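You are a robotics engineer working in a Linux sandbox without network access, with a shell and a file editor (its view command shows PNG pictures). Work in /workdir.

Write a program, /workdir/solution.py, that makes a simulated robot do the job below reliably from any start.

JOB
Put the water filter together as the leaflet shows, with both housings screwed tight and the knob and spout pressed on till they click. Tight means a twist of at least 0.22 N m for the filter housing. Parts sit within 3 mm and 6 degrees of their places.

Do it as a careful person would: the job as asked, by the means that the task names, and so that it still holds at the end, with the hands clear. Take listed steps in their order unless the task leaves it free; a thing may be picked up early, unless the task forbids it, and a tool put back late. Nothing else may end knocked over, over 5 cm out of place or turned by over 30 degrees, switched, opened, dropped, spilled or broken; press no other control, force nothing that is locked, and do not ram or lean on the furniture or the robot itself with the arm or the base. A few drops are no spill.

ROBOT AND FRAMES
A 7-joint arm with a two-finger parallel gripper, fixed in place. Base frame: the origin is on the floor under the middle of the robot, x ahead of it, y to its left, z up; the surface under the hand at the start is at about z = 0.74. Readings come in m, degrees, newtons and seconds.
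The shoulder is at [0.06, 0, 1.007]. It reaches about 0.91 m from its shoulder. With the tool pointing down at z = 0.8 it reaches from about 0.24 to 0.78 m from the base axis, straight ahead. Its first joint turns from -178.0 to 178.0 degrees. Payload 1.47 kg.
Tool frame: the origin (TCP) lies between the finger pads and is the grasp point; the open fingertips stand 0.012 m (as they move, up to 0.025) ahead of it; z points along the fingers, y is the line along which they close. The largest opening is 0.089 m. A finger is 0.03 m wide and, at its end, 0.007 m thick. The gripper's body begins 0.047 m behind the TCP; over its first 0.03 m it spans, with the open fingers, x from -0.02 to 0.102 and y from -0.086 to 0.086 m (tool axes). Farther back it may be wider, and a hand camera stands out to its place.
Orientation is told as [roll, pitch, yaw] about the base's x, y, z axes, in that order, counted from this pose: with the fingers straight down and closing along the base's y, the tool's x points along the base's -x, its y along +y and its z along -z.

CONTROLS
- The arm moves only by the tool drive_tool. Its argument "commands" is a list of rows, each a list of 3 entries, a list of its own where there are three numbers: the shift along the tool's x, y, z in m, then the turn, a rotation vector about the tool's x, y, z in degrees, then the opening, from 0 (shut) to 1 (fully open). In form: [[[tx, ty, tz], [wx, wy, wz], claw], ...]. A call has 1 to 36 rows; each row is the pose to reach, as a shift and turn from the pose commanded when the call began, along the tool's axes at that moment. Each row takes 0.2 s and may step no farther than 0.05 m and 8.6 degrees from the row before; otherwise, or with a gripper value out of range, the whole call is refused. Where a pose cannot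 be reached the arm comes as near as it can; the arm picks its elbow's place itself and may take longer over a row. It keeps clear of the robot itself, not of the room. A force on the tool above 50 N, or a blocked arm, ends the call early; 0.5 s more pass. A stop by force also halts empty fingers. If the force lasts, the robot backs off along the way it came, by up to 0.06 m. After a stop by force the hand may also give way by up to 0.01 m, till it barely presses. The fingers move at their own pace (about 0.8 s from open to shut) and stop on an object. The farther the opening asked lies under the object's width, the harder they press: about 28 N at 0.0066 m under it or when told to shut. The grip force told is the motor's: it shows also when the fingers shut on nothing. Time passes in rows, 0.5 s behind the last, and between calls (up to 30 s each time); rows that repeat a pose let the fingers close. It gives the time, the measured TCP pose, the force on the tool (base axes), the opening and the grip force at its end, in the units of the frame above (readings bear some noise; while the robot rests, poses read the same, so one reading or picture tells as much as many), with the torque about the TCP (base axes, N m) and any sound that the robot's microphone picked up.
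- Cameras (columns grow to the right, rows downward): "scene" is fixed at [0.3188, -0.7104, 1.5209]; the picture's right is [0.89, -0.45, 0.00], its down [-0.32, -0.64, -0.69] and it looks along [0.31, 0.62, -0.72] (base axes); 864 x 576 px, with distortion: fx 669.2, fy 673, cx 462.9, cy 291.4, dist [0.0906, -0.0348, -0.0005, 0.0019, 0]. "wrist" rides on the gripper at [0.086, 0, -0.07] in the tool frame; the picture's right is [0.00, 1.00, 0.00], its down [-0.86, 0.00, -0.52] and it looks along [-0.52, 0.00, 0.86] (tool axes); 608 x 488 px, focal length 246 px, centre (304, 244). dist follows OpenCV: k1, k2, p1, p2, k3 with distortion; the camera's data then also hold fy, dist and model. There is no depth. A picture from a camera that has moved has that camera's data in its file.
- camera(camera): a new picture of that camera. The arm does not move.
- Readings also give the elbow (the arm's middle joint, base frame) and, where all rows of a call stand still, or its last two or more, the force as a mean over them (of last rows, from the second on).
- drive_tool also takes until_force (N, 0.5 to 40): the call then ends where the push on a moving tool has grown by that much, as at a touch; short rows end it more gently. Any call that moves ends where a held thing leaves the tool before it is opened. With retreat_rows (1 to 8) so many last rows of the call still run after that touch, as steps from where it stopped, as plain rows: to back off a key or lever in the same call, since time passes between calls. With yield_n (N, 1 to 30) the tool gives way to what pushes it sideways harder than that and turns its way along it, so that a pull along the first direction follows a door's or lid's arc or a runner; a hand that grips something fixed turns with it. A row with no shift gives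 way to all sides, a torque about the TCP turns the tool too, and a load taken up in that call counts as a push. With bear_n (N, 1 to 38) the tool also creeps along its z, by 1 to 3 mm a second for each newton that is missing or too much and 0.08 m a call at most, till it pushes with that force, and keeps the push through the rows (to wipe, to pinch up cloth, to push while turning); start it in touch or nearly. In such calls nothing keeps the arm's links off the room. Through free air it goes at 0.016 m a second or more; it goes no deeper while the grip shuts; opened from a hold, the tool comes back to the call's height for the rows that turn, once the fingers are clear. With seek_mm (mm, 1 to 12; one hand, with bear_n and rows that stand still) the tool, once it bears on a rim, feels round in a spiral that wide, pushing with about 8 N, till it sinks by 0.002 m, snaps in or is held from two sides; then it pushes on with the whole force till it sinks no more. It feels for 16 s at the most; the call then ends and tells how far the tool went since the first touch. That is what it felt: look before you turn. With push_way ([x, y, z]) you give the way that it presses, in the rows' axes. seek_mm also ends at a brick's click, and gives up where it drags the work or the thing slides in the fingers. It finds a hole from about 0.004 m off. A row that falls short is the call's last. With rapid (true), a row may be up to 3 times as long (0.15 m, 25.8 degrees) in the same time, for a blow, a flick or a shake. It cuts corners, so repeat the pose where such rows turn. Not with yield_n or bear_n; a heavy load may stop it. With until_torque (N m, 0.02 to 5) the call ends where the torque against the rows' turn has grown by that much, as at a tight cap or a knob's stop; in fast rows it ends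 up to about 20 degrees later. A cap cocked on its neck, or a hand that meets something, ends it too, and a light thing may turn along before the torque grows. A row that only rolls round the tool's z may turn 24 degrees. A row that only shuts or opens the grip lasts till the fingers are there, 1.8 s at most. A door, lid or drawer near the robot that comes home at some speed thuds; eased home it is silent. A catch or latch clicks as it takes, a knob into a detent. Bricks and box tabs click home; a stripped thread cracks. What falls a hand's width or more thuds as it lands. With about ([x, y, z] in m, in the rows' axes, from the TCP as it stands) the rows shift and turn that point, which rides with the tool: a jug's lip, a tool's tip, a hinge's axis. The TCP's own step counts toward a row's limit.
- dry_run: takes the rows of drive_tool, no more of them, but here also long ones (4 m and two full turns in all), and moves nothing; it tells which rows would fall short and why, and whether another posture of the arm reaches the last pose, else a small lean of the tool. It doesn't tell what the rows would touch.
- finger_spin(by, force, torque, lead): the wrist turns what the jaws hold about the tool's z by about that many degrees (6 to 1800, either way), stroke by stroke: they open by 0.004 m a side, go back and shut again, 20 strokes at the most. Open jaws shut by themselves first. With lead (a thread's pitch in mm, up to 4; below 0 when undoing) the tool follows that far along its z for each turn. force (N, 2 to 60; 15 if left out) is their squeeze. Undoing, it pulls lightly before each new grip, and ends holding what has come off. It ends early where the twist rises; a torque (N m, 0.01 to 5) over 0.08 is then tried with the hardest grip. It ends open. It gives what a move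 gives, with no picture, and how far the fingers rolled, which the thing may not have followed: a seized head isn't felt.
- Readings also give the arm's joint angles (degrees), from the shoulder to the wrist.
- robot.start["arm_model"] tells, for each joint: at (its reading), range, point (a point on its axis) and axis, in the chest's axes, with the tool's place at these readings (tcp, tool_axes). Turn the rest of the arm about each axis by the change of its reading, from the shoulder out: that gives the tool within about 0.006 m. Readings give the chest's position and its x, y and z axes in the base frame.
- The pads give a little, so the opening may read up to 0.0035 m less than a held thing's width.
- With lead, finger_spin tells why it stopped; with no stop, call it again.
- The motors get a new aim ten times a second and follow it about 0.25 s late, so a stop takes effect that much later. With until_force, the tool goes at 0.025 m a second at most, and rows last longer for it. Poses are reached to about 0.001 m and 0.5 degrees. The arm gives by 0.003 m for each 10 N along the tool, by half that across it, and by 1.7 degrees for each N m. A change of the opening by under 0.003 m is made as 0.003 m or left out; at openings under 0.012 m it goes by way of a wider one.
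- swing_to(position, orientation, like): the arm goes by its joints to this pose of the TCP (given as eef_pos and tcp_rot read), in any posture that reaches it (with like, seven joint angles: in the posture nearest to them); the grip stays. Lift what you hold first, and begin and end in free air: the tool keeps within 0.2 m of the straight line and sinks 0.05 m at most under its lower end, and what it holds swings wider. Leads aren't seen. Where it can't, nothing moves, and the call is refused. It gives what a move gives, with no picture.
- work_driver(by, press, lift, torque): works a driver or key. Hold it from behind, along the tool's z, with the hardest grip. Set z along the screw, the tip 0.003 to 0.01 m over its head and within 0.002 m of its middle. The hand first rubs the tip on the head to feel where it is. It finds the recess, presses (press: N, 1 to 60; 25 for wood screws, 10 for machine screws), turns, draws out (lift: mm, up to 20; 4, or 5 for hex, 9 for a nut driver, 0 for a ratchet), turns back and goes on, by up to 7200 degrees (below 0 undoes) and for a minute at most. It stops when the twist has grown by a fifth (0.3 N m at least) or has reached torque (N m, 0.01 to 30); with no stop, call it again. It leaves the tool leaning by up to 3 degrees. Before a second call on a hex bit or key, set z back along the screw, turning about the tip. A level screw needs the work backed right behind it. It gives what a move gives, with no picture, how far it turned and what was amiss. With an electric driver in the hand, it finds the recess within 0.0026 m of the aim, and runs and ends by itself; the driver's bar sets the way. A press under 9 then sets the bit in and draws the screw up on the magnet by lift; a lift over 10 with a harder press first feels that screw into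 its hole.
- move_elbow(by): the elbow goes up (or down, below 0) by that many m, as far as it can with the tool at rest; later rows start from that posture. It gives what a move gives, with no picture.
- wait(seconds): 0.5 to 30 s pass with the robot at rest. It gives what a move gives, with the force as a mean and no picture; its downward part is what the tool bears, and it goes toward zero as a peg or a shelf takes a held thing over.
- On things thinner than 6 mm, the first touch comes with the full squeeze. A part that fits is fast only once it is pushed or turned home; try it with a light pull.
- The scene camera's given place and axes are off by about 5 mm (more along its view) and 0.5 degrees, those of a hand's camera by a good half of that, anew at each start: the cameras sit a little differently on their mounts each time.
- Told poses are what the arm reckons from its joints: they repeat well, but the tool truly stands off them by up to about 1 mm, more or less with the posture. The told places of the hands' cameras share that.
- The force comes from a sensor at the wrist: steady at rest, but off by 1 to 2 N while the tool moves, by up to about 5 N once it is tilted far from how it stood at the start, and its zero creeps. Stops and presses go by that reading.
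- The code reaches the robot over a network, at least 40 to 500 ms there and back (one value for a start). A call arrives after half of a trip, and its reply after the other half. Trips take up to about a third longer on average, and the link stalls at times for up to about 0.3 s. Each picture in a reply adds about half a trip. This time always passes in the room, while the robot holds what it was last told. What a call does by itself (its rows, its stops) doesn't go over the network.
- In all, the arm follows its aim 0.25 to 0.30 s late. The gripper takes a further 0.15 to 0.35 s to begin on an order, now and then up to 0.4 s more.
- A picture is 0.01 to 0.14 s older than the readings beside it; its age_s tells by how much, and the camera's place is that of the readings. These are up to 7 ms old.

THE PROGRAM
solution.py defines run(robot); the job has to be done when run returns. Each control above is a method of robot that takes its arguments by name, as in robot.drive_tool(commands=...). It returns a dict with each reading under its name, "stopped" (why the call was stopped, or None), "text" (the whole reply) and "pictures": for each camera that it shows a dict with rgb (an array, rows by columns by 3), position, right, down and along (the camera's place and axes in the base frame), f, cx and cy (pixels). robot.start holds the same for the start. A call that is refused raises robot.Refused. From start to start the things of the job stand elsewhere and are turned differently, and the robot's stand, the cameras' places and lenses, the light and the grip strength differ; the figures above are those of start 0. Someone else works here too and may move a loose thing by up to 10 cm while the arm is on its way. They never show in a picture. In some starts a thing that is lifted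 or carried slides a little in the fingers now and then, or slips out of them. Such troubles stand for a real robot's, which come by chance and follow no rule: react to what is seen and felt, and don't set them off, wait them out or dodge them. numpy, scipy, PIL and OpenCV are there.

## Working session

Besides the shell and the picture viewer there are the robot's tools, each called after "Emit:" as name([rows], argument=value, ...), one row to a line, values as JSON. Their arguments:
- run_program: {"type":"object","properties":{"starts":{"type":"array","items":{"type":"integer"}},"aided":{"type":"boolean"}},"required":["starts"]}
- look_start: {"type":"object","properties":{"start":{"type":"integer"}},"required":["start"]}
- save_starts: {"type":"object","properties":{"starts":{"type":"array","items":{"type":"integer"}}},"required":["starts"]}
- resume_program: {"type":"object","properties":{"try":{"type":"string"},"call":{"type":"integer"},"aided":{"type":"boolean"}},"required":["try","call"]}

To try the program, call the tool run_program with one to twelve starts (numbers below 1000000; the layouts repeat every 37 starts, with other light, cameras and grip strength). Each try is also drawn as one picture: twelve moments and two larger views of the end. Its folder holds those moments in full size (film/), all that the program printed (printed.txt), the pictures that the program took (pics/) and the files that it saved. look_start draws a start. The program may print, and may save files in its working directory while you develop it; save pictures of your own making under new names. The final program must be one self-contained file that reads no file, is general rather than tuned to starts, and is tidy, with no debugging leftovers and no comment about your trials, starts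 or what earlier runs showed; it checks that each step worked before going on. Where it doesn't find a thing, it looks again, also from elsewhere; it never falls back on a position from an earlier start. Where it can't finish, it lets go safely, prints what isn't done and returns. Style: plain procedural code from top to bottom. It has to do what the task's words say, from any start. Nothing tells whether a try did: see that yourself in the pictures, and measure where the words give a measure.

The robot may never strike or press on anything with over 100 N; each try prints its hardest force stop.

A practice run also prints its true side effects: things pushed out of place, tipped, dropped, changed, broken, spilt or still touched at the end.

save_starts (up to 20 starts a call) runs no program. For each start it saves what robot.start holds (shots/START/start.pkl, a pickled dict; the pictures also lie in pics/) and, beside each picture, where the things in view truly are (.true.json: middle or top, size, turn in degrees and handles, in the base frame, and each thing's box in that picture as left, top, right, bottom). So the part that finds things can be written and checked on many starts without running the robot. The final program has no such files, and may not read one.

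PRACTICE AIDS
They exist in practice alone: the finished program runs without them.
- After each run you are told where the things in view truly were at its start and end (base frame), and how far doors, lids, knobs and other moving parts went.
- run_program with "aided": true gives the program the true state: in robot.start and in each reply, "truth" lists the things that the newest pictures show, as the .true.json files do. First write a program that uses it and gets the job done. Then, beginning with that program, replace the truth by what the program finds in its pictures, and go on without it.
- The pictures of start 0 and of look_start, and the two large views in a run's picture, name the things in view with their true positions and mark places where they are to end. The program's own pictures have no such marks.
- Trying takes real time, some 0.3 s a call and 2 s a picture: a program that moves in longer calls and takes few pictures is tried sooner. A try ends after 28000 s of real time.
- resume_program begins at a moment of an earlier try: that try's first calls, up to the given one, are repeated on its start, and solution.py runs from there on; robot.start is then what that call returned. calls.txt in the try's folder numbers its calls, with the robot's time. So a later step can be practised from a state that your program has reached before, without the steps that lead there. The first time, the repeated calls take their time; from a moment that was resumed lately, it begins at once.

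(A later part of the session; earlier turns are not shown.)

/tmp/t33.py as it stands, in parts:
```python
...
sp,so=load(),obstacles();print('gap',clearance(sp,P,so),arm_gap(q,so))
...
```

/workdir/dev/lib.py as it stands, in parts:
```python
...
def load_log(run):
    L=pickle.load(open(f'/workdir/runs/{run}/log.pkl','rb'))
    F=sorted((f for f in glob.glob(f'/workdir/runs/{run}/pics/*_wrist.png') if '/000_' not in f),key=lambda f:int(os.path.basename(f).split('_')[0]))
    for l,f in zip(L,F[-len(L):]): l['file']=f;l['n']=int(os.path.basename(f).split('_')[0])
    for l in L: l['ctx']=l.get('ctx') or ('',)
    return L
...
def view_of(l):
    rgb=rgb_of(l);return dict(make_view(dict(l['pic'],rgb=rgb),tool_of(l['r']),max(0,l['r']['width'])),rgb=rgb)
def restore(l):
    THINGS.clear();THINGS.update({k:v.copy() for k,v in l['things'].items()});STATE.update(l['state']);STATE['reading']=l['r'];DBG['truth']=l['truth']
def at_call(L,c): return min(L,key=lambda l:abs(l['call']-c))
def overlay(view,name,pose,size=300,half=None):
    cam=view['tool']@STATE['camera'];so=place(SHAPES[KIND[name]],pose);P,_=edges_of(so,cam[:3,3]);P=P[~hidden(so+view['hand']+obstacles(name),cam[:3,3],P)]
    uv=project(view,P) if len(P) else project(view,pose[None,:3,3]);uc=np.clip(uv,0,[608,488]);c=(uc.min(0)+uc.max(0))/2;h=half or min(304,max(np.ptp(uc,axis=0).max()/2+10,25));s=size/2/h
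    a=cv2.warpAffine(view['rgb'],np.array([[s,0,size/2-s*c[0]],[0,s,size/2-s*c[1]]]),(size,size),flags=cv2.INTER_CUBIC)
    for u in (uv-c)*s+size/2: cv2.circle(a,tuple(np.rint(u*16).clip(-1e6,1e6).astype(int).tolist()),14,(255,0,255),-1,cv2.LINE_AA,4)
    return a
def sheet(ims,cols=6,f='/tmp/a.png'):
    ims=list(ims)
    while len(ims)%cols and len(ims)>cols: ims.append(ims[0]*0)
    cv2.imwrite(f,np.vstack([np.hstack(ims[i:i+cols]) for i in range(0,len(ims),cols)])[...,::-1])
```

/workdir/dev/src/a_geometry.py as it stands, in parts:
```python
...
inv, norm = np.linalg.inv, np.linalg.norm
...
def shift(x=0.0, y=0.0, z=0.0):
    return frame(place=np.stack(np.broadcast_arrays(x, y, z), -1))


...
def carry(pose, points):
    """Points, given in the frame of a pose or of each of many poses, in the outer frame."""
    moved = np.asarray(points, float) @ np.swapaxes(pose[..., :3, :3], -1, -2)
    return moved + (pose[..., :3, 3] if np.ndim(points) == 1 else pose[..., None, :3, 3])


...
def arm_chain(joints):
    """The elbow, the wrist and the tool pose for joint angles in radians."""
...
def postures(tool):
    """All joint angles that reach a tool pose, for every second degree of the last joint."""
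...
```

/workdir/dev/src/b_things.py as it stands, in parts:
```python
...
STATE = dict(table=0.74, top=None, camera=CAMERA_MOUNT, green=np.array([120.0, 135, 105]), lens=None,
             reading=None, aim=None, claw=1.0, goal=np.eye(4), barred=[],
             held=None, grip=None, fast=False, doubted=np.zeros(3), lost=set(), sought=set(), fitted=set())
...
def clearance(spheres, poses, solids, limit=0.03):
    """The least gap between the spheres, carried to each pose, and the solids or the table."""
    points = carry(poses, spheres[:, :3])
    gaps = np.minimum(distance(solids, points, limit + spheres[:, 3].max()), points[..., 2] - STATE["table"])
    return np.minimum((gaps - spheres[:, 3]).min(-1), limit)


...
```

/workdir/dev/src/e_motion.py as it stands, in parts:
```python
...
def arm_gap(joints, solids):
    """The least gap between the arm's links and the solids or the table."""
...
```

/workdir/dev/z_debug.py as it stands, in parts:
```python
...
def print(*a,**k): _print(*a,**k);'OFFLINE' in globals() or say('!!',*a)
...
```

```bash
cd /workdir && cat dev/src/c_*.py dev/src/d_*.py
```

```text
# ---------------------------------------------------------------- pictures

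def ramp(value, low, high):
    return np.clip((value - low) / (high - low), 0, 1)


def colour_maps(rgb):
    """How well each pixel fits each colour, judged against the green of the table."""
    soft = cv2.GaussianBlur(rgb, (0, 0), 0.7)
    pixels = soft[:len(soft) * 4 // 5:3, ::3].reshape(-1, 3) + 1
    greenness = np.log(pixels[:, 1] ** 2 / (pixels[:, 0] * pixels[:, 2]))
    table = pixels[(greenness > 0.22) & (greenness < 0.6) & (pixels[:, 1] > 35) & (pixels[:, 1] > pixels[:, 2])]
    if len(table) > 0.1 * len(pixels):
        STATE["green"] = np.median(table, 0)
    logs = np.log(0.9 * soft / STATE["green"].astype(np.float32) + 0.1)
    red, blue, light = logs[..., 0] - logs[..., 1], logs[..., 2] - logs[..., 1], logs.mean(2)
    maps = {"blue": ramp(blue - red, 0.12, 0.24) * ramp(blue + 0.5 * red, 0.02, 0.1),
            "teal": ramp(-red - 0.7 * blue, 0.12, 0.28),
            "red": ramp(red, 0.42, 0.55),
            "black": ramp(-light, 0.45, 0.7) * ramp(-np.hypot(red, blue), -0.45, -0.3)}
    maps["deep blue"] = maps["blue"] * ramp(blue, 0.3, 0.48)
    maps["wood"] = ramp(red - blue, 0.25, 0.38) * (1 - 0.5 * maps["red"])
    plain = ramp(-np.abs(red - blue), -0.22, -0.12)
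    grey = ramp(red + blue, 0.1, 0.2) * plain
    maps["white"] = grey * ramp(light, -0.5, -0.25)
    maps["hole"] = ramp(-light, -0.1, 0.2)
    sparkle = ramp(np.abs(light - cv2.medianBlur(light, 5)), 0.06, 0.2)
    maps["metal"] = np.maximum.reduce([grey, maps["black"], plain * sparkle])
    maps["dull"] = 1 - maps["metal"]
    maps["green"] = ramp(-np.hypot(red, blue), -0.13, -0.07) * (1 - maps["black"])
    maps["paper"] = np.maximum(maps["white"], 0.5 - 0.5 * maps["green"])
    return maps


def make_view(picture, tool, opening, scale=1.0):
    rgb = cv2.resize(picture["rgb"], None, fx=scale, fy=scale, interpolation=cv2.INTER_AREA).astype(np.float32)
    centre = (np.array([picture["cx"], picture["cy"]]) + 0.5) * scale - 0.5
    maps = colour_maps(rgb)
    STATE["lens"] = dict(size=rgb.shape[:2], focal=picture["f"] * scale, centre=centre)
    return dict(STATE["lens"], maps=maps, tool=tool, opening=opening, hand=place(hand_shape(opening), tool),
                image=cv2.GaussianBlur(rgb, (0, 0), 0.5) / STATE["green"].astype(np.float32))


def project(view, points):
    """The pixels of points; those behind the camera fall far outside the picture."""
    local = carry(inv(view["tool"] @ STATE["camera"]), points)
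    return local[..., :2] / np.maximum(local[..., 2:], 0.002) * view["focal"] + view["centre"]


def sample(image, pixels):
    """The nearest pixel's value, and zero outside the picture."""
    column, row = np.moveaxis(np.rint(np.clip(pixels, -1, 9999)).astype(np.int32), -1, 0)
    inside = (column >= 0) & (row >= 0) & (column < image.shape[1]) & (row < image.shape[0])
    values = image[row * inside, column * inside]
    values[~inside] = 0
    return values


def outline(view, solids, grow):
    """A mask of the pixels that the solids cover, grown by some pixels."""
    mask = np.zeros(view["size"], np.uint8)
    camera = view["tool"] @ STATE["camera"]
    for solid in solids:
        if solid["bore"] is None:
            rim = np.array([[1, 1, 0], [1, -1, 0], [-1, -1, 0], [-1, 1, 0]])
        else:
            rim = rotation(Z, np.arange(16) * np.pi / 8) @ [1, 0, 0]
        ends = [carry(solid["pose"], (rim + side * UP) * solid["half"]) for side in (1, -1)]
        points = np.vstack([ends[0] + (ends[1] - ends[0]) * share for share in np.linspace(0, 1, 5)]
                           + [end + (np.roll(end, 1, 0) - end) * share for end in ends for share in (0.25, 0.5, 0.75)])
        points = points[(points - camera[:3, 3]) @ camera[:3, 2] > 0.008]
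        if len(points) > 2:
            cv2.fillConvexPoly(mask, cv2.convexHull(np.rint(project(view, points)).astype(np.int32)), 1)
    return cv2.dilate(mask, np.ones((2 * grow + 1,) * 2, np.uint8)).astype(bool)


def hidden(solids, eye, points):
    """Whether a solid stands between the eye and each point."""
    rays = eye - points
    steps = np.r_[np.arange(0.002, 0.03, 0.003), np.arange(0.03, 0.2, 0.006)]
    lengths = np.minimum(steps, norm(rays, axis=-1)[..., None] - 0.035)
    probes = points[..., None, :] + lengths[..., None] * unit(rays)[..., None, :]
    return distance(solids, probes, 0.001).min(-1) < -0.0003


def share_shown(name, tools, opening):
    """How much of a thing the camera sees from each tool pose."""
    points = points_of(name)
    points = points[np.linspace(0, len(points) - 1, min(len(points), 14)).astype(int)]
    view = dict(STATE["lens"], tool=np.eye(4))
    free = sample(~outline(view, hand_shape(opening), 8), project(view, carry(inv(tools), points)))
    eyes = (tools @ STATE["camera"])[:, None, :3, 3]
    return (free & ~hidden(obstacles(name), eyes, points[None].repeat(len(tools), 0))).mean(1)


def find_table(views):
    """The outline of the green top, counter-clockwise."""
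    grid = np.stack(np.meshgrid(np.arange(-0.4, 1.3, 0.01), np.arange(-1.3, 1.3, 0.01), [STATE["table"]]), -1)[:, :, 0]
    green = np.max([sample(view["maps"]["green"] * ~outline(view, view["hand"], 25), project(view, grid))
                    for view in views], 0)
    green = cv2.morphologyEx((green > 0.6).astype(np.uint8), cv2.MORPH_OPEN, np.ones((5, 5), np.uint8))
    _, labels, stats, _ = cv2.connectedComponentsWithStats(green)
    points = grid[labels == 1 + np.argmax(stats[1:, cv2.CC_STAT_AREA])][:, :2]
    return cv2.convexHull(points.astype(np.float32))[:, 0].astype(float)


# ---------------------------------------------------------------- finding a thing by its colours

def marks_of(kind):
    """Points of a thing that have to show a colour, as (colour, points, weight); the main colour comes first."""
    spacing = dict(base=0.03, leaflet=0.07, rack=0.025, housing=0.022, spout=0.014, ring=0.005).get(kind, 0.016)
    solids = SHAPES[kind][:1] if kind in ("base", "leaflet", "rack") else SHAPES[kind]
    groups = {}
    for solid in solids:
        groups.setdefault(solid["colour"], []).append(balls([solid], 0.002, spacing)[:, :3])
    marks = [(colour, np.vstack(parts), 0.15 if (kind, colour) == ("spout", "black") else 1.0)
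             for colour, parts in groups.items()]
    if kind == "base":
        marks.append(("hole", np.array([SPOUT_HOLE + (BASE_TOP,)]) * MM, 0.15))
    if kind == "leaflet":
        beside = [carry(SHAPES[kind][0]["pose"], (x, y, 0)) for x in (-0.14, -0.1, -0.06) for y in (-0.222, 0.222)]
        marks.append(("green", np.array([(-0.012, y, 0) for y in np.linspace(-0.2, 0.2, 8)] + beside), 0.6))
    if kind == "spout":
        marks.append(("dull", np.array([(x, 0, z) for x in (-0.012, 0.013) for z in (0.07, 0.09, 0.11, 0.13)]), 0.6))
    return sorted(marks, key=lambda mark: -len(mark[1]))


MARKS = {kind: marks_of(kind) for kind in SHAPES}
SIZE = {kind: norm(BALLS[kind][:, :3] - MIDDLE[kind], axis=1).max() + 0.01 for kind in SHAPES}
LEVEL = ("base", "leaflet", "rack", "block")


def evidence(name, view, grow=0):
    """Per colour, a vote from -1 to 1 at each pixel, and how much each pixel can tell."""
    kind = KIND[name]
    colours = [colour for colour, _, _ in MARKS[kind]]
    alike = {"paper", colours[0]} | ({"white", "black"} if kind == "spout" else set())
    others = [other for other in THINGS if other != name and other not in STATE["lost"]]
    blind = [solid for other in others if MARKS[KIND[other]][0][0] in alike for solid in solids_of(other)]
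    seen = ~outline(view, view["hand"], 8) & ~outline(view, blind, 2)
    rows, columns = np.mgrid[:view["size"][0]:4, :view["size"][1]:4]
    camera = view["tool"] @ STATE["camera"]
    rays = np.dstack([(np.dstack([columns, rows]) - view["centre"]) / view["focal"], rows * 0 + 1]) @ camera[:3, :3].T
    ground = camera[:3, 3] + rays * (STATE["table"] - camera[2, 3]) / np.minimum(rays[..., 2:], -1e-6)
    if kind in ("leaflet", "base", "rack", "block", "spout", "white cartridge", "black cartridge"):
        seen &= cv2.resize((on_table(ground) > 0.01).astype(np.uint8), view["size"][::-1]) > 0
    against = np.where(outline(view, obstacles(name), 1), 0.3, 1).astype(np.float32) * seen
    votes = {}
    for colour in colours:
        fits = cv2.dilate(view["maps"][colour] * seen, np.ones((2 * grow + 1,) * 2, np.uint8)) * seen
        votes[colour] = np.dstack([fits - (1 - fits) * against, fits + (1 - fits) * against])
    return votes


def agreement(name, views, votes, poses):
    """How well the pictures agree with each pose of a thing, from -1 to 1, and how much of it they show."""
    marks = MARKS[KIND[name]]
    sums = sum(sample(vote[colour], project(view, carry(poses, points))).mean(-2) * weight
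               for colour, points, weight in marks for view, vote in zip(views, votes))
    sums /= sum(weight for _, _, weight in marks)
    return sums[..., 0] / (sums[..., 1] + 0.3), sums[..., 1]


def support(name, points):
    """The height of the level top under each point."""
    height = np.full(points.shape[:-1], STATE["table"])
    for other, half, top in (("rack", (0.02, 0.085), 0.012), ("base", (0.05, 0.14), BASE_TOP * MM)):
        if other in THINGS and KIND[name] not in LEVEL:
            height[(np.abs(carry(inv(THINGS[other]), points)[..., :2]) < half).all(-1)] += top
    return height


def guesses(name, views, votes, rest, around, radius):
    """Poses of a resting thing, spread over the places where its main colour shows."""
    kind = KIND[name]
    steps = np.arange(-radius, radius, max(0.004, SIZE[kind] / 18))
    grid = np.stack(np.meshgrid(around[0] + steps, around[1] + steps, [0.0]), -1).reshape(-1, 3)
    grid = grid[on_table(grid) > 0]
    anchor = dict(spout=(0, 0, 0.033), ring=(0.025, 0, 0.002), leaflet=(0.015, 0, 0.026)).get(kind, MIDDLE[kind])
    anchor = carry(rest, anchor)
    spots = grid + (support(name, grid) + anchor[2])[:, None] * UP
    fits = sum(sample(vote[MARKS[kind][0][0]], project(view, spots))[:, 0] for view, vote in zip(views, votes))
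    yaws = turn(Z, np.arange(0, 360, 6.0 if SIZE[kind] > 0.07 else 15.0))
    poses = (frame(place=grid[fits > 0.2])[:, None] @ yaws @ shift(*-anchor[:2]) @ rest).reshape(-1, 4, 4)
    poses = poses[RANDOM.permutation(len(poses))[:30000]]
    poses[:, 2, 3] += support(name, carry(poses, MIDDLE[kind]))
    return poses


def climb(name, views, votes, pose):
    """The pose nearby that agrees best with the pictures; a part may also lean or lie higher."""
    kind = KIND[name]
    size, pivot = SIZE[kind], carry(pose, MIDDLE[kind])
    lean = 0.0 if kind in LEVEL else 0.6
    spread = np.array([1, 1, lean, lean / size, lean / size, 1 / size]) * max(0.005, size / 15)
    best = np.zeros(6)
    for _ in range(8):
        steps = spread * RANDOM.normal(size=(120, 6))
        steps[::2, 2:5] *= 0.2
        steps += best
        score = agreement(name, views, votes, nudge(steps, pivot) @ pose)[0]
        score -= 0.1 * np.tanh((np.abs(steps[:, 2]) + norm(steps[:, 3:5], axis=1) * size) / 0.012)
        best = steps[np.argsort(-score)[:8]].mean(0)
        spread *= 0.75
    return nudge(best, pivot) @ pose, score.max()


def search(name, views, around=(0.45, 0.0), radius=1.1):
    """The poses of a thing that agree best with the pictures, as (pose, agreement), the best first."""
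    kind = KIND[name]
    rough, votes = [evidence(name, view, 1) for view in views], [evidence(name, view) for view in views]
    found = []
    for rest in rest_poses(kind):
        poses = guesses(name, views, rough, rest, around, radius)
        if len(poses):
            poses = poses[np.argsort(-agreement(name, views, rough, poses)[0])]
        ends = np.array([MIDDLE[kind], MIDDLE[kind] + (0, 0.1 * (kind == "base"), 0.05)])
        for _ in range(3):
            if len(poses):
                found.append(climb(name, views, votes, poses[0]))
                poses = poses[norm(carry(poses, ends) - carry(poses[0], ends), axis=-1).max(1) > 0.03]
    return sorted(found, key=lambda item: -item[1])


# ---------------------------------------------------------------- measuring a thing by its edges

def edges_of(solids, eye):
    """Points on the edges of the solids as seen from the eye, and the edges' directions there."""
    points, tangents = [], []
    for solid in solids:
        half, lines, circles = solid["half"], [], []
        if solid["colour"] is None:
            continue
        if solid["bore"] is None:
            corners = np.array([[1, 1, 1], [1, -1, 1], [-1, -1, 1], [-1, 1, 1]]) * half
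            lines = list(zip(corners, np.roll(corners, 1, 0)))
        else:
            x, y, _ = carry(inv(solid["pose"]), eye)
            if np.hypot(x, y) > 1.05 * half[0] and half[2] > 0.003:
                for side in (1, -1):
                    rim = rotation(Z, np.arctan2(y, x) + side * np.arccos(half[0] / np.hypot(x, y))) @ [half[0], 0, 0]
                    lines.append((rim - half[2] * UP, rim + half[2] * UP))
            if half[0] > 0.005 and solid["colour"] != "blue":
                circles = [(radius, z) for radius in (half[0], solid["bore"]) if radius for z in (half[2], -half[2])]
        for start, end in lines:
            count = int(np.clip(norm(end - start) / 0.004, 2, 30))
            points.append(carry(solid["pose"], start + (end - start) * (np.arange(count)[:, None] + 0.5) / count))
            tangents.append(np.tile(solid["pose"][:3, :3] @ unit(end - start), (count, 1)))
        for radius, z in circles:
            spokes = rotation(Z, np.linspace(0, 2 * np.pi, int(np.clip(radius / 0.0006, 12, 40)), endpoint=False))
            points.append(carry(solid["pose"], spokes @ [radius, 0, z]))
            tangents.append(spokes[:, :, 1] @ solid["pose"][:3, :3].T)
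    return np.vstack(points), np.vstack(tangents)


def nearest_edge(image, pixels, normals, window):
    """How far along its normal the likeliest edge lies from each pixel, and how strong it is."""
    steps = np.arange(-window - 2, window + 2.1, 0.5)
    aside = np.array([-1, 0, 1])[:, None, None, None] * (normals[:, None, ::-1] * [-1, 1])
    spots = pixels[:, None] + steps[:, None] * normals[:, None] + aside
    profile = np.stack([map_coordinates(image[..., channel], [spots[..., 1], spots[..., 0]], order=1, mode="nearest")
                        for channel in range(image.shape[2])], -1).mean(0)
    slope, steps = norm(profile[:, 2:] - profile[:, :-2], axis=-1), steps[1:-1]
    peaks = (slope >= np.roll(slope, 1, 1)) & (slope >= np.roll(slope, -1, 1)) & (np.abs(steps) <= window)
    best = np.argmax(peaks * np.tanh(slope / 0.2) * np.exp(-0.5 * (steps / window) ** 2), 1)[:, None]
    strength = np.take_along_axis(slope * peaks, best, 1)
    weight = np.maximum(slope - 0.6 * strength, 0) * (np.abs(steps - steps[best]) <= 1.5) + 1e-9
    return (weight * steps).sum(1) / weight.sum(1), strength[:, 0]


def edge_equations(name, view, pose, window):
    """Linear equations, one for each visible edge point, for a step of the thing and a step of the camera."""
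    kind = KIND[name]
    camera = view["tool"] @ STATE["camera"]
    solids = place(SHAPES[kind], pose)
    points, tangents = edges_of(solids, camera[:3, 3])
    pixels = project(view, points)
    keep = ((pixels > 6) & (pixels < np.array(view["size"][::-1]) - 6)).all(1)
    keep &= (carry(inv(camera), points)[:, 2] > 0.02) & (points[:, 2] > STATE["table"] - 0.02)
    keep[keep] = ~hidden(solids + view["hand"] + obstacles(name), camera[:3, 3], points[keep])
    points, tangents, pixels = points[keep], tangents[keep], pixels[keep]
    normals = unit(project(view, points + 1e-4 * tangents) - pixels)[:, ::-1] * [1, -1]
    image = view["image"]
    if window > 2.5 or kind == "spout":
        colour = view["maps"][MARKS[kind][0][0]]
        image = np.dstack([0.3 * image, colour])
    offset, strength = nearest_edge(image, pixels, normals, window)
    local = carry(inv(camera), points)
    slope = np.c_[normals, -(normals * local[:, :2]).sum(1) / local[:, 2]] * view["focal"] / local[:, 2:]
    outer = slope @ camera[:3, :3].T
    rows = np.c_[outer, np.cross(points - carry(pose, MIDDLE[kind]), outer), -slope, -np.cross(local, slope)]
    return rows, offset, ramp(strength, 0.03, 0.09)


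def fit(name, views, start, slack, axes=np.eye(3), calibrate=False, windows=(8, 5, 3, 2, 2, 2)):
    """Lays the thing's edges on those in the pictures; gives its pose and the share of edges that were met.

    slack is how far it may be off from start along and about the axes, in mm and degrees.
    """
    middle, pose = MIDDLE[KIND[name]], start
    slack = np.r_[np.multiply(slack[:3], MM), np.radians(slack[3:]), [0.004] * 3, [0.007] * 3]
    firmness = np.diag(1 / slack) @ np.kron(np.diag([1, 1, 0, 0]), axes.T) + np.diag(np.r_[[0] * 6, 1 / slack[6:]])
    free = 12 if calibrate else 6
    firmness = (firmness.T @ firmness)[:free, :free]
    for window in windows:
        rows, offset, trust = (np.concatenate(part) for part in
                               zip(*[edge_equations(name, view, pose, window) for view in views]))
        rows, step = rows[:, :free], np.zeros(free)
        so_far = np.r_[difference(pose, start, carry(start, middle)),
                       difference(inv(CAMERA_MOUNT) @ STATE["camera"], np.eye(4), np.zeros(3))][:free]
        for scale in (window, window / 2, window / 4, window / 4):
            weight = trust / (1 + ((offset - rows @ step) / scale) ** 2) / (window / 2) ** 2
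            step = np.linalg.solve(rows.T * weight @ rows + firmness, rows.T * weight @ offset - firmness @ so_far)
        pose = nudge(step[:6], carry(pose, middle)) @ pose
        if calibrate:
            STATE["camera"] = STATE["camera"] @ nudge(step[6:], np.zeros(3))
    return pose, np.sum(trust * (np.abs(offset - rows @ step) < 1.0)) / (len(trust) + 10)


def tidy(kind, pose):
    """The same pose with a round part's meaningless spin taken out, and either-way parts top up."""
    if kind in LEVEL or kind == "spout":
        return pose
    if kind in ("ring", "white cartridge", "black cartridge") and pose[2, 2] < -0.3:
        pose = pose @ end_over_end(kind)
    return along(pose[:3, 2], pose[:3, 3])


def laid_flat(name, pose):
    """The resting pose that a measured pose comes close to, or None if the thing leans on something."""
    kind = KIND[name]
    middle, rests = carry(pose, MIDDLE[kind]), rest_poses(kind)
    for rest in rests + [rests[0] @ end_over_end(kind)] * (kind == "knob"):
        yaw = heading(pose[:3, 2]) - heading(rest[:3, 2]) if abs(rest[2, 2]) < 0.5 else heading(pose[:3, 0])
        flat = shift(middle[0], middle[1], support(name, middle[None])[0]) @ turn(Z, yaw) @ rest
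        tilt = max(angle_between(flat[:3, axis], pose[:3, axis]) for axis in ((0, 2) if kind == "spout" else (2,)))
        if abs(carry(flat, MIDDLE[kind])[2] - middle[2]) < 0.002 and np.radians(tilt) * SIZE[kind] < 0.003:
            return flat
    return None


def measure(name, views, guess):
    """The pose of a thing that stands or lies somewhere near guess, and the share of edges that were met."""
    kind = KIND[name]
    if kind in LEVEL:
        return fit(name, views, guess, (10, 10, 0.1, 0.01, 0.01, 10))
    socket = seat_pose(SPOUT_HOLE, -14.5)
    if kind == "spout" and norm(guess[:3, 3] - socket[:3, 3]) < 0.01 and guess[2, 2] > 0.98:
        upright = frame(rotation(Z, np.radians(heading(guess[:3, 0]))), socket[:3, 3])
        return fit(name, views, upright, (0.4, 0.4, 0.15, 1, 1, 10))
    pose, met = fit(name, views, guess, (6, 6, 4, 6, 6, 10))
    flat = laid_flat(name, pose)
    if flat is not None:
        pose, met = fit(name, views, flat, (3, 3, 0.05, 0.02, 0.02, 3), windows=(2, 2, 2))
    return tidy(kind, pose), met
```

```bash
cd /workdir && cat dev/z_debug.py dev/lib.py dev/mk.py dev/ed.py dev/tr.sh dev/build.sh; cat /tmp/t33.py; ls runs
```

```text
# ======================================================= DEBUG (not part of the final program)
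import pickle,time,types,traceback,functools
np.set_printoptions(precision=4,suppress=True,linewidth=220)
LOG=[];DBG=dict(calls=0,truth=None,cache={})
def snapshot(): return dict(things={k:v.copy() for k,v in THINGS.items()},state={k:(set(v) if isinstance(v,set) else v) for k,v in STATE.items() if k!='reading'})
TR=[];_print=print
def say(*a): TR.append(f"[{DBG['calls']}] "+' '.join(map(str,a))+'\n');'OFFLINE' in globals() and _print(*a)
def print(*a,**k): _print(*a,**k);'OFFLINE' in globals() or say('!!',*a)
def spy(robot):
    ns=types.SimpleNamespace(start=robot.start,Refused=robot.Refused)
    def wrapf(n):
        def f(**kw):
            try: r=getattr(robot,n)(**kw)
            except robot.Refused as e: say('    REFUSED',n,str(e)[:60],np.round(STATE['reading']['joint angles']),np.round(kw.get('like',0)));raise
            DBG['calls']+=1
            if n=='camera':
                DBG['truth']=r.get('truth')
                LOG.append(dict(pic={k:v for k,v in r['pictures'][kw['camera']].items() if k!='rgb'},truth=r.get('truth'),r={k:v for k,v in STATE['reading'].items() if k not in('pictures','text')},call=DBG['calls'],ctx=DBG.get('ctx'),**snapshot()))
            else:
                ex={k:v for k,v in r.items() if k in('heard','fingers rolled','the tool went since the first touch') or k.startswith('out of')}
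                if (r['stopped'] or ex): say(f"    {n} {(r['stopped'] or '')[:70].replace('the force on the tool changed by as much as','dF')} {str(ex)[:150] if ex else ''} z={r['eef_pos'][2]} F={r['force']} w={r['width']}")
            return r
        return f
    for n in('swing_to','drive_tool','wait','camera','finger_spin','dry_run'): setattr(ns,n,wrapf(n))
    return ns
CENTRE=dict(spout=(0.0213,0,0.0785),housing=(0,0,0.067),knob=(0,0,0.011))
def true_error(name,pose):
    k=KIND[name].split()[0];T=DBG['truth'] or []
    m=carry(pose,CENTRE.get(k,MIDDLE[KIND[name]]))
    c=[(np.array(t['centre'])-m,t) for t in T if k in t['name']]
    if not c: return ''
    d,t=min(c,key=lambda x:norm(x[0]));return f"err {np.round(-d*1e3,1)} true tilt {t['tilt']} yaw {t['yaw']}"
def describe(name,pose): return f"{name} at {carry(pose,MIDDLE[KIND[name]])} tilt {angle_between(pose[:3,2],UP):.1f} {true_error(name,pose)}"
def off_seat(name, seat):
    offset = (carry(THINGS[name], MIDDLE[KIND[name]] * UP) - carry(seat, MIDDLE[KIND[name]] * UP)) / MM
    return norm(offset[:2]), offset[2], angle_between(THINGS[name][:3, 2], seat[:3, 2])
def dump(): pickle.dump(LOG,open('log.pkl','wb'))
def trace(fn,after=None,before=None,ctx=False):
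    g=globals()[fn]
    def f(*a,**k):
        t0=time.process_time();old=DBG.get('ctx')
        if ctx: DBG['ctx']=(fn,)+tuple(x for x in a if isinstance(x,str))
        b=before(*a,**k) if before else None
        try: r=g(*a,**k)
        finally: DBG['ctx']=old
        if after: after(r,b,time.process_time()-t0,*a,**k)
        return r
    globals()[fn]=f
def tinfo(T): return f"tilt {angle_between(T[:3,2],-UP):.0f} yz {T[2,1]:.2f} xz {T[2,0]:.2f} spare {spare_reach(T):.3f}"
def instrument():
    def a_fit(r,b,t,*a,**k): DBG['met']=r[1];DBG.setdefault('fits',[]).append(r)
    trace('fit',a_fit)
    trace('survey',lambda r,b,t,*a:say(f'survey {t:.0f}s missing',missing(),'base',THINGS['base'][:3,3],round(heading(THINGS['base'][:3,0]),1)),ctx=True)
    trace('inspect',lambda r,b,t,robot,n,*a:say(f'inspect {t:.0f}s',describe(n,THINGS[n])),ctx=True)
    trace('find_missing',None,lambda robot,n:n in missing() and say('find_missing',n,missing()),ctx=True)
    def a_track(r,b,t,*a):
        for n,p in b.items():
            if n in STATE['lost']: say('  track: lost',n)
            elif norm(middle_of(n)-p)>0.008: say('  track: moved',np.round(norm(middle_of(n)-p)*1e3),describe(n,THINGS[n]))
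    trace('keep_track',a_track,lambda *a:{n:middle_of(n) for n in THINGS if n not in STATE['lost']})
    trace('plan_pick',lambda r,b,t,n,aim,*a:say(f"plan {n} seat={aim['leeway']<9} {t:.0f}s",r and f"cost {r['cost']:.2f} w {r['width']:.3f}/{r['opening']:.3f} lean {angle_between(r['grip'][:3,2],-UP):.0f} tcp {r['grip'][:3,3]*1e3} "+tinfo(r['tool'])))
    trace('pick',lambda r,b,t,robot,n,p:say(f"picked met {DBG['met']:.2f} w {opening_now()} dz {(STATE['held'][1]@p['grip'])[2,3]*1e3:.1f}"),ctx=True)
    def a_hold(r,b,t,robot):
        n,h=STATE['held'];m=DBG['fits'][0][1];P=max(DBG['fits'][1:],key=lambda f:f[1])[0];sc=[1e3,1e3,1e3,57.3,57.3,57.3]
        say(f"hold met {m:.2f}/{max(f[1] for f in DBG['fits']):.2f} w {opening_now()} d",np.round(difference(inv(tool_now())@P,b,np.zeros(3))*sc,1),'TAKEN '+str(np.round(difference(h,b,np.zeros(3))*sc,1)) if h is not b and KIND[n]!='ring' else '',true_error(n,tool_now()@h))
    trace('check_hold',a_hold,lambda robot:(DBG.pop('fits',0),STATE['held'][1])[1],ctx=True)
    trace('plan_place',lambda r,b,t,aims:say(f"place seat={r[0]['leeway']<9} {t:.0f}s",tinfo(r[1]@inv(STATE['held'][1]))))
    trace('lower',lambda r,b,t,robot,aim,tool:say('lowered',r,np.round((tool_now()[:3,3]-tool[:3,3])*1e3+[0,0,aim['sink']*1e3],1),'F',STATE['reading']['force']))
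    trace('push',lambda r,b,t,robot,force,*a:DBG.setdefault('push',[]).append((round(norm(force)),np.round(r.get('mean force',r['force'])).tolist())))
    trace('press',lambda r,b,t,*a:say('press',STATE['fast'],DBG.pop('push',[])[-4:]))
    trace('is_at',lambda r,b,t,n,seat,lim:off_seat(n,seat)[0]<30 and lim is HOME and say('  is_at',r,np.round(off_seat(n,seat),1),round(wrap(heading(THINGS[n][:3,0])-heading(seat[:3,0])),1) if n=='spout' else ''))
    trace('do_step',lambda r,b,t,robot,k,*a:say('=====',k,r,f"t={STATE['reading']['time_s']:.0f}"))
if 'OFFLINE' not in globals():
    instrument();_run=run
    def run(robot):
        try: _run(spy(robot))
        except Exception: traceback.print_exc(file=__import__('sys').stdout)
        finally:
            dump();print('cpu',round(time.process_time()),'pics',len(LOG));open('trace.txt','w').write(''.join(TR))
import sys,glob,os
OFFLINE=True
for _f in sorted(glob.glob('/workdir/dev/src/[a-y]_*.py'))+['/workdir/dev/z_debug.py']: exec(compile(open(_f).read(),_f,'exec'))
def tool_of(r): return frame(Rotation.from_euler('xyz',r['tcp_rot'],degrees=True).as_matrix()@TOOL_DOWN,r['eef_pos'])
def load_log(run):
    L=pickle.load(open(f'/workdir/runs/{run}/log.pkl','rb'))
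    F=sorted((f for f in glob.glob(f'/workdir/runs/{run}/pics/*_wrist.png') if '/000_' not in f),key=lambda f:int(os.path.basename(f).split('_')[0]))
    for l,f in zip(L,F[-len(L):]): l['file']=f;l['n']=int(os.path.basename(f).split('_')[0])
    for l in L: l['ctx']=l.get('ctx') or ('',)
    return L
def rgb_of(l): return cv2.imread(l['file'])[...,::-1].copy()
def view_of(l):
    rgb=rgb_of(l);return dict(make_view(dict(l['pic'],rgb=rgb),tool_of(l['r']),max(0,l['r']['width'])),rgb=rgb)
def restore(l):
    THINGS.clear();THINGS.update({k:v.copy() for k,v in l['things'].items()});STATE.update(l['state']);STATE['reading']=l['r'];DBG['truth']=l['truth']
def at_call(L,c): return min(L,key=lambda l:abs(l['call']-c))
def overlay(view,name,pose,size=300,half=None):
    cam=view['tool']@STATE['camera'];so=place(SHAPES[KIND[name]],pose);P,_=edges_of(so,cam[:3,3]);P=P[~hidden(so+view['hand']+obstacles(name),cam[:3,3],P)]
    uv=project(view,P) if len(P) else project(view,pose[None,:3,3]);uc=np.clip(uv,0,[608,488]);c=(uc.min(0)+uc.max(0))/2;h=half or min(304,max(np.ptp(uc,axis=0).max()/2+10,25));s=size/2/h
    a=cv2.warpAffine(view['rgb'],np.array([[s,0,size/2-s*c[0]],[0,s,size/2-s*c[1]]]),(size,size),flags=cv2.INTER_CUBIC)
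    for u in (uv-c)*s+size/2: cv2.circle(a,tuple(np.rint(u*16).clip(-1e6,1e6).astype(int).tolist()),14,(255,0,255),-1,cv2.LINE_AA,4)
    return a
def sheet(ims,cols=6,f='/tmp/a.png'):
    ims=list(ims)
    while len(ims)%cols and len(ims)>cols: ims.append(ims[0]*0)
    cv2.imwrite(f,np.vstack([np.hstack(ims[i:i+cols]) for i in range(0,len(ims),cols)])[...,::-1])
"""python3 dev/mk.py RUN CALL body.py : solution.py that restores the state of a camera call and runs test(robot)"""
import sys,pickle,base64,os
run,call,body=sys.argv[1],int(sys.argv[2]),sys.argv[3]
L=pickle.load(open(f'/workdir/runs/{run}/log.pkl','rb'));l=min(L,key=lambda l:abs(l['call']-call));print('resume at call',l['call'],l['ctx'])
blob=base64.b64encode(pickle.dumps(dict(things=l['things'],state=l['state'],r=l['r'],call=l['call']))).decode()
open('/tmp/extra.py','w').write(open(body).read()+f'''
def _run(robot):
    import base64
    l=pickle.loads(base64.b64decode("{blob}"));THINGS.update(l['things']);STATE.update({{k:v for k,v in l['state'].items() if k in STATE}})
    STATE['fast']=STATE['fast'] is True;STATE['reading']=l['r'];DBG['calls']=l['call'];rest(robot)
    try: test(robot)
    finally: _print(''.join(TR))
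''')
os.system('bash /workdir/dev/build.sh /tmp/extra.py')
def sub(f,a,b,n=1):
    f='/workdir/dev/src/'+f if '/' not in f else f
    import glob;f=glob.glob(f+'*')[0]
    s=open(f).read();assert a in s,(f,a);assert n==0 or s.count(a)==n,(f,a,s.count(a));open(f,'w').write(s.replace(a,b))
def func(f,name,text):
    """replace a whole top-level function"""
    import glob,re;f=glob.glob('/workdir/dev/src/'+f+'*')[0];s=open(f).read()
    m=re.search(r'^def '+name+r'\(.*?(?=^\S|\Z)',s.replace('\ndef '+name+'(','\ndef '+name+'(',1),re.S|re.M)
    i=s.index('def '+name+'(');j=re.search(r'^\S',s[i+4:][s[i+4:].index('\n'):],re.M)
    j=len(s) if j is None else i+4+s[i+4:].index('\n')+j.start()
    open(f,'w').write(s[:i]+(text.strip('\n')+'\n\n\n' if text.strip() else '')+s[j:])
# usage: tr.sh run from to
awk -F'[][]' -v a=${2:-0} -v b=${3:-99999} '$2>=a && $2<=b' /workdir/runs/$1/trace.txt | cut -c1-${4:-165} | sed 's/  */ /g; s/drive_tool stopped in row/row/; s/: dF was ask[e]* / /' | uniq -f1
cd /workdir; cat dev/src/[a-y]_*.py dev/z_debug.py $1 > solution.py; python3 -c "import solution" && echo built
exec(open('/workdir/dev/lib.py').read())
def ax6(q):
    A=rotation(Z,q[0])@rotation(Y,q[1])@rotation(Z,q[2])@rotation(Y,q[3])@rotation(Z,q[4]);return A[:,1]
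for run,cs in (('029_start15',(791,825)),('029_start22',(778,790,796)),('029_start16',(327,))):
    L=load_log(run)
    for c in cs:
        l=at_call(L,c);restore(l);q=joints_now();print(run,l['call'],np.round(np.degrees(q)),np.round(ax6(q),2),round(arm_chain(q)[1][2]-0.74,3))
n,h=STATE['held'];T=shift(z=-0.127)@tool_now();THINGS[n]=T@h;STATE['held']=None
for P in [shift(z=-0.127*s)@tool_now() for s in np.linspace(0,1,8)]+[T@shift(z=-0.06*s) for s in (0.3,0.6,1)]:
    o=postures(P);q=o[np.argmin(norm(o-q,axis=1))]
print(np.round(np.degrees(q)),arm_chain(q)[1],ax6(q))
STATE['reading']=dict(STATE['reading'],width=0.0889,**{'joint angles':np.degrees(q)})
sp,so=load(),obstacles();print('gap',clearance(sp,P,so),arm_gap(q,so))
W=ways_out(q,sp,so);print([len(w) for w in W])
for w in W: print(np.round(np.degrees(w[-1])))
003_start1
004_start0
005_start0
006_start0
007_start0
008_start0
009_start0
010_start0
011_start0
012_start0
013_start0
014_start0
015_start0
015_start1
015_start10
015_start11
015_start2
015_start3
015_start4
015_start5
015_start6
015_start7
015_start8
015_start9
016_start0
016_start18
016_start21
016_start5
017_start0
017_start5
018_start1
018_start18
018_start2
018_start21
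018_start3
018_start6
019_start0
019_start1
019_start18
019_start2
019_start21
019_start3
020_start3
021_start3
022_start3
023_start3
024_start10
024_start11
024_start12
024_start13
024_start4
024_start7
024_start8
024_start9
025_start12
026_start11
027_start11
028_start11
029_start12
029_start14
029_start15
029_start16
029_start17
029_start19
029_start20
029_start22
029_start23
029_start8
```

View /workdir/start0/pics/000_scene.png

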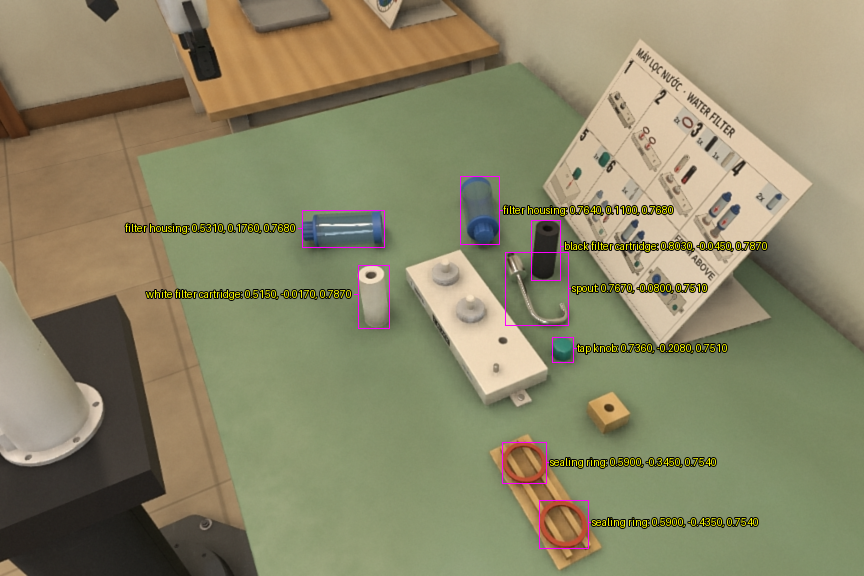

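```bash
cd /workdir && python3 /tmp/t33.py; ls runs/029_start16; bash dev/tr.sh 029_start16 280 420
```

```text
029_start15 791 [-76.  85.  58. 143. -28. -55. -69.] [0.06 0.38 0.92] 0.105
029_start15 825 [ 67.  79. -54. 142.  28. -62.  60.] [-0.02  0.51 -0.86] 0.095
029_start22 778 [-78.  91.  59. 146. -36. -26. -75.] [-0.06  0.3   0.95] 0.107
029_start22 790 [-45.  87.  58. 145. -17. -85. -70.] [0.07 0.37 0.93] 0.101
029_start22 796 [-45.  87.  56. 144. -19. -86. -69.] [0.05 0.38 0.92] 0.095
029_start16 327 [ 27.  16.  -1. 149.  12. -56.  -3.] [-0.24  0.97  0.05] 0.22
[ 18.  39.   9. 152.  12. -81.  -4.] [0.2689 0.1139 0.8535] [-0.2307  0.971   0.0626]
gap 0.028899749740958214 0.04067753866402664
[1]
[ 18.  39.   9. 152.  12. -81.  -4.]
calls.txt
film
film.png
log.pkl
pics
printed.txt
solution.py
trace.txt
[285] inspect 1s black cartridge at [0.5904 0.1045 0.8299] tilt 0.2 err [-0.6 0.5 -0.1] true tilt 0 yaw -90.0
[285] is_at True [ 0.7 -1. 0.1] 
[285] ===== black cartridge True t=385
[293] inspect 1s first housing at [0.5071 0.1869 0.7688] tilt 90.0 err [-0.4 -0.5 0.8] true tilt 90 yaw -142.0
[293] plan first housing seat=True 1s cost 1.85 w 0.056/0.072 lean 70 tcp [16.7713 0. 41.2767] tilt 28 yz 0.34 xz -0.32 spare 0.275
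[301] picked met 0.56 w 0.0552 dz -0.6
[303] hold met 0.52/0.58 w 0.0552 d [ 6.3 -0.1 -3.5 -0. 0. -0. ] err [-0.3 -1.7 1.4] true tilt 90 yaw 4.0
[303] place seat=True 0s tilt 70 yz 0.00 xz 0.94 spare 0.317
[327] hold met 0.58/0.58 w 0.0552 d [ 0.6 -0. -0.2 0. 0. 0.1] err [-0.2 0.8 -1.6] true tilt 0 yaw -145.0
[331] row 21 z=0.8206 F=[0.3, 2.3, -6.4] w=0.0552
[331] lowered True [-0.4 0. -1.8] F [0.3, 2.3, -6.4]
[334] !! trying again: the first housing could not be measured
[363] ===== housing False t=790
[363] !! not done: outer housing, inner housing, knob, spout
[363] !! cpu 351 pics 45
```

```bash
cd /workdir && cat >> /tmp/t33.py <<'E'
def prof(route):
    path = np.vstack([np.linspace(a, b, 6) for a, b in zip(route, route[1:])])
    tools = arm_chain(path)[2]
    print(np.round(clearance(sp, tools, so)*1e3), np.round(arm_gap(path, so)*1e3), np.round(((carry(tools, sp[:, :3])[..., 2] - sp[:, 3]).min(1) - STATE["table"])*1e3))
rear=np.radians([0,-1,0,0,0,0,0])
for d in (6,14,26): prof([q,q+d*rear])
for lift in (0.04,0.08,0.17):
    o=postures(shift(z=lift)@P);print(lift,len(o))
    if len(o): l=o[np.argmin(norm(o-q,axis=1))];print(np.round(np.degrees(l)));prof([q,l])
E
python3 /tmp/t33.py | tail -12; tail -5 runs/029_start16/calls.txt
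```

```text
[29. 27. 25. 24. 26. 25.] [41. 46. 50. 50. 50. 50.] [ 75.  84.  92. 100. 109. 117.]
[29. 25. 26. 29. 30. 30.] [41. 50. 50. 50. 50. 50.] [ 75.  95. 114. 134. 155. 175.]
[29. 26. 30. 30. 30. 30.] [41. 50. 50. 50. 50. 50.] [ 75. 111. 149. 187. 226. 264.]
0.04 130
[ 18.  29.  10. 156.  13. -75.  -4.]
[29. 29. 28. 28. 29. 30.] [41. 49. 50. 50. 50. 50.] [ 75.  83.  92. 100. 108. 115.]
0.08 129
[ 19.  18.   9. 159.  14. -67.  -4.]
[29. 28. 28. 30. 30. 30.] [41. 50. 50. 50. 50. 50.] [ 75.  92. 108. 124. 140. 155.]
0.17 61
[ 67.  -6. -36. 160.  24. -48. -14.]
[29. 27. 30. 30. 30. 30.] [41. 50. 50. 50. 50. 50.] [ 75. 113. 156. 196. 228. 245.]
359 742.0 s wait
360 742.9 s drive_tool
361 765.4 s wait
362 766.3 s drive_tool
363 789.6 s wait
```

```bash
cd /workdir && bash dev/tr.sh 029_start19 0 260 150 | head -70; cat > /tmp/t40.py <<'E'
exec(open('/workdir/dev/lib.py').read())
L=load_log('029_start19');ims=[]
print([(l['call'],l['ctx']) for l in L][18:50])
E
python3 /tmp/t40.py
```

```text
[0] REFUSED swing_to it found no way there; nothing moved [-97. -56. 47. 117. 39. 105. 125.] [-48. -34. 0. 131. 0. 52. 0.]
[0] REFUSED swing_to it found no way there; nothing moved [-97. -56. 47. 117. 39. 105. 125.] [-72. -45. 23. 124. 19. 79. 63.]
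[1] REFUSED swing_to it found no way there; nothing moved [-86. -51. 36. 120. 30. 93. 93.] [-72. -45. 23. 124. 19. 79. 63.]
[2] REFUSED swing_to it found no way there; nothing moved [-79. -48. 30. 122. 24. 86. 78.] [-72. -45. 23. 124. 19. 79. 63.]
[2] !! trying again: it found no way there; nothing moved
[52] survey 32s missing [] base [0.5891 0.0505 0.7399] 0.1
[61] inspect 1s second ring at [ 0.5397 -0.1936 0.7539] tilt 0.0 err [-0.3 1.4 -0.1] true tilt 0 yaw -90.0
[61] plan second ring seat=True 0s cost 0.61 w 0.011/0.022 lean 0 tcp [ 0. 22.4 27.8465] tilt 0 yz -0.00 xz -0.00 spare 0.204
[69] row 11 z=0.777 F=[0.4, 0.4, 0.6] w=0.022
[72] picked met 0.81 w 0.0095 dz -2.0
[74] hold met 0.81/0.84 w 0.0095 d [ 0.5 -0.1 0.3 0.4 -0.8 -0. ] err [-0.6 1.2 -0.1] true tilt 0 yaw -91.0
[74] place seat=True 0s tilt 1 yz 0.01 xz 0.02 spare 0.183
[92] swing_to the held thing left the tool; the commanded pose is now the measured o z=0.8837 F=[0.4, 0.4, 0.5] w=0.0
[92] !! trying again: the held thing left the tool; the commanded pose is now the measured one
[95] find_missing second ring ['second ring']
[128] inspect 4s second ring at [0.5375 0.1739 0.7623] tilt 38.1 err [-2.5 -0.1 0.3] true tilt 130 yaw -179.0
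[128] plan second ring seat=True 0s None
[128] plan second ring seat=False 0s None
[128] plan second ring seat=True 0s cost 1.06 w 0.011/0.022 lean 0 tcp [ 0. 22.4 27.8465] tilt 38 yz -0.31 xz 0.53 spare 0.329
[128] plan second ring seat=True 0s None
[128] plan second ring seat=False 0s None
[128] plan second ring seat=True 0s None
[128] plan second ring seat=False 0s None
[128] plan second ring seat=True 0s None
[128] plan second ring seat=False 0s None
[138] inspect 1s black cartridge at [0.4696 0.2183 0.7874] tilt 0.0 err [-0.4 0.3 0.4] true tilt 0 yaw -96.0
[138] plan black cartridge seat=False 3s cost 0.51 w 0.038/0.054 lean 0 tcp [ 0. 0. 70.0413] tilt 0 yz -0.00 xz 0.00 spare 0.256
[147] picked met 0.82 w 0.0375 dz -0.5
[149] hold met 0.65/0.66 w 0.0375 d [ 0.1 0. -0.1 0. 0. -0. ] err [-1. 0.3 -0.1] true tilt 0 yaw -96.0
[149] place seat=False 0s tilt 0 yz 0.00 xz 0.00 spare 0.219
[169] hold met 0.35/0.41 w 0.0367 d [ 0.5 0.1 5.4 -0. 0. 0. ] err [-2.4 -0.6 42.4] true tilt 1 yaw -106.0
[172] row 2 z=0.8526 F=[-0.4, -0.2, 0.6] w=0.0367
[172] lowered True [ 0.6 0.2 43.1] F [-0.4, -0.2, 0.6]
[182] inspect 1s second ring at [0.5392 0.1739 0.7627] tilt 50.1 err [-0.8 -0.1 0.7] true tilt 130 yaw -179.0
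[182] plan second ring seat=True 0s cost 1.45 w 0.011/0.022 lean 0 tcp [ 0. 22.4 27.8465] tilt 50 yz -0.26 xz 0.72 spare 0.347
[192] row 6 z=0.7725 F=[0.3, 0.0, -0.3] w=0.022
[194] !! trying again: the fingers missed the second ring
[207] inspect 1s second ring at [0.5391 0.1738 0.7626] tilt 49.9 err [-0.9 -0.2 0.6] true tilt 130 yaw -179.0
[207] plan second ring seat=True 0s None
[207] plan second ring seat=False 0s None
[207] plan second ring seat=True 0s None
[207] plan second ring seat=False 0s None
[207] plan second ring seat=True 0s None
[207] plan second ring seat=False 0s None
[207] plan second ring seat=True 0s None
[207] plan second ring seat=False 0s None
[218] inspect 1s first housing at [0.6419 0.2862 0.7679] tilt 90.0 err [-2.1 1.2 -0.1] true tilt 90 yaw 59.0
[218] plan first housing seat=False 1s cost 1.49 w 0.056/0.072 lean 40 tcp [ 9.3667 0. 68.1628] tilt 50 yz 0.00 xz 0.77 spare 0.201
[227] picked met 0.50 w 0.056 dz -0.1
[229] hold met 0.68/0.71 w 0.056 d [ 0.2 -0.1 -0.1 0. -0. -0. ] err [-0.6 -0.7 -0.1] true tilt 90 yaw -22.0
[229] place seat=False 0s tilt 40 yz -0.00 xz -0.64 spare 0.105
[257] hold met 0.66/0.75 w 0.056 d [ 0.8 0.1 -2.3 0. -0. -0. ] err [-0.7 -0.4 -0.1] true tilt 1 yaw -30.0
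[(101, ('find_missing', 'second ring')), (104, ('find_missing', 'second ring')), (107, ('find_missing', 'second ring')), (110, ('find_missing', 'second ring')), (113, ('find_missing', 'second ring')), (116, ('find_missing', 'second ring')), (119, ('find_missing', 'second ring')), (122, ('find_missing', 'second ring')), (125, ('inspect', 'second ring')), (128, ('inspect', 'second ring')), (133, ('inspect', 'black cartridge')), (138, ('inspect', 'black cartridge')), (143, ('pick', 'black cartridge')), (149, ('check_hold',)), (169, ('check_hold',)), (179, ('inspect', 'second ring')), (182, ('inspect', 'second ring')), (189, ('pick', 'second ring')), (203, ('inspect', 'second ring')), (207, ('inspect', 'second ring')), (213, ('inspect', 'first housing')), (218, ('inspect', 'first housing')), (223, ('pick', 'first housing')), (229, ('check_hold',)), (257, ('check_hold',)), (268, ('inspect', 'second ring')), (271, ('inspect', 'second ring')), (276, ('inspect', 'white cartridge')), (281, ('inspect', 'white cartridge')), (286, ('pick', 'white cartridge')), (292, ('check_hold',)), (316, ('check_hold',))]
```

```bash
cd /workdir && cat > /tmp/t40.py <<'E'
exec(open('/workdir/dev/lib.py').read())
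L=load_log('029_start19');ims=[]
for c in (125,128,179,182,189,207):
    l=at_call(L,c);restore(l);v=view_of(l);ims.append(overlay(v,'second ring',at_call(L,189)['things']['second ring'],size=400,half=90))
sheet(ims,3)
E
python3 /tmp/t40.py
```

```text
(no output)
```

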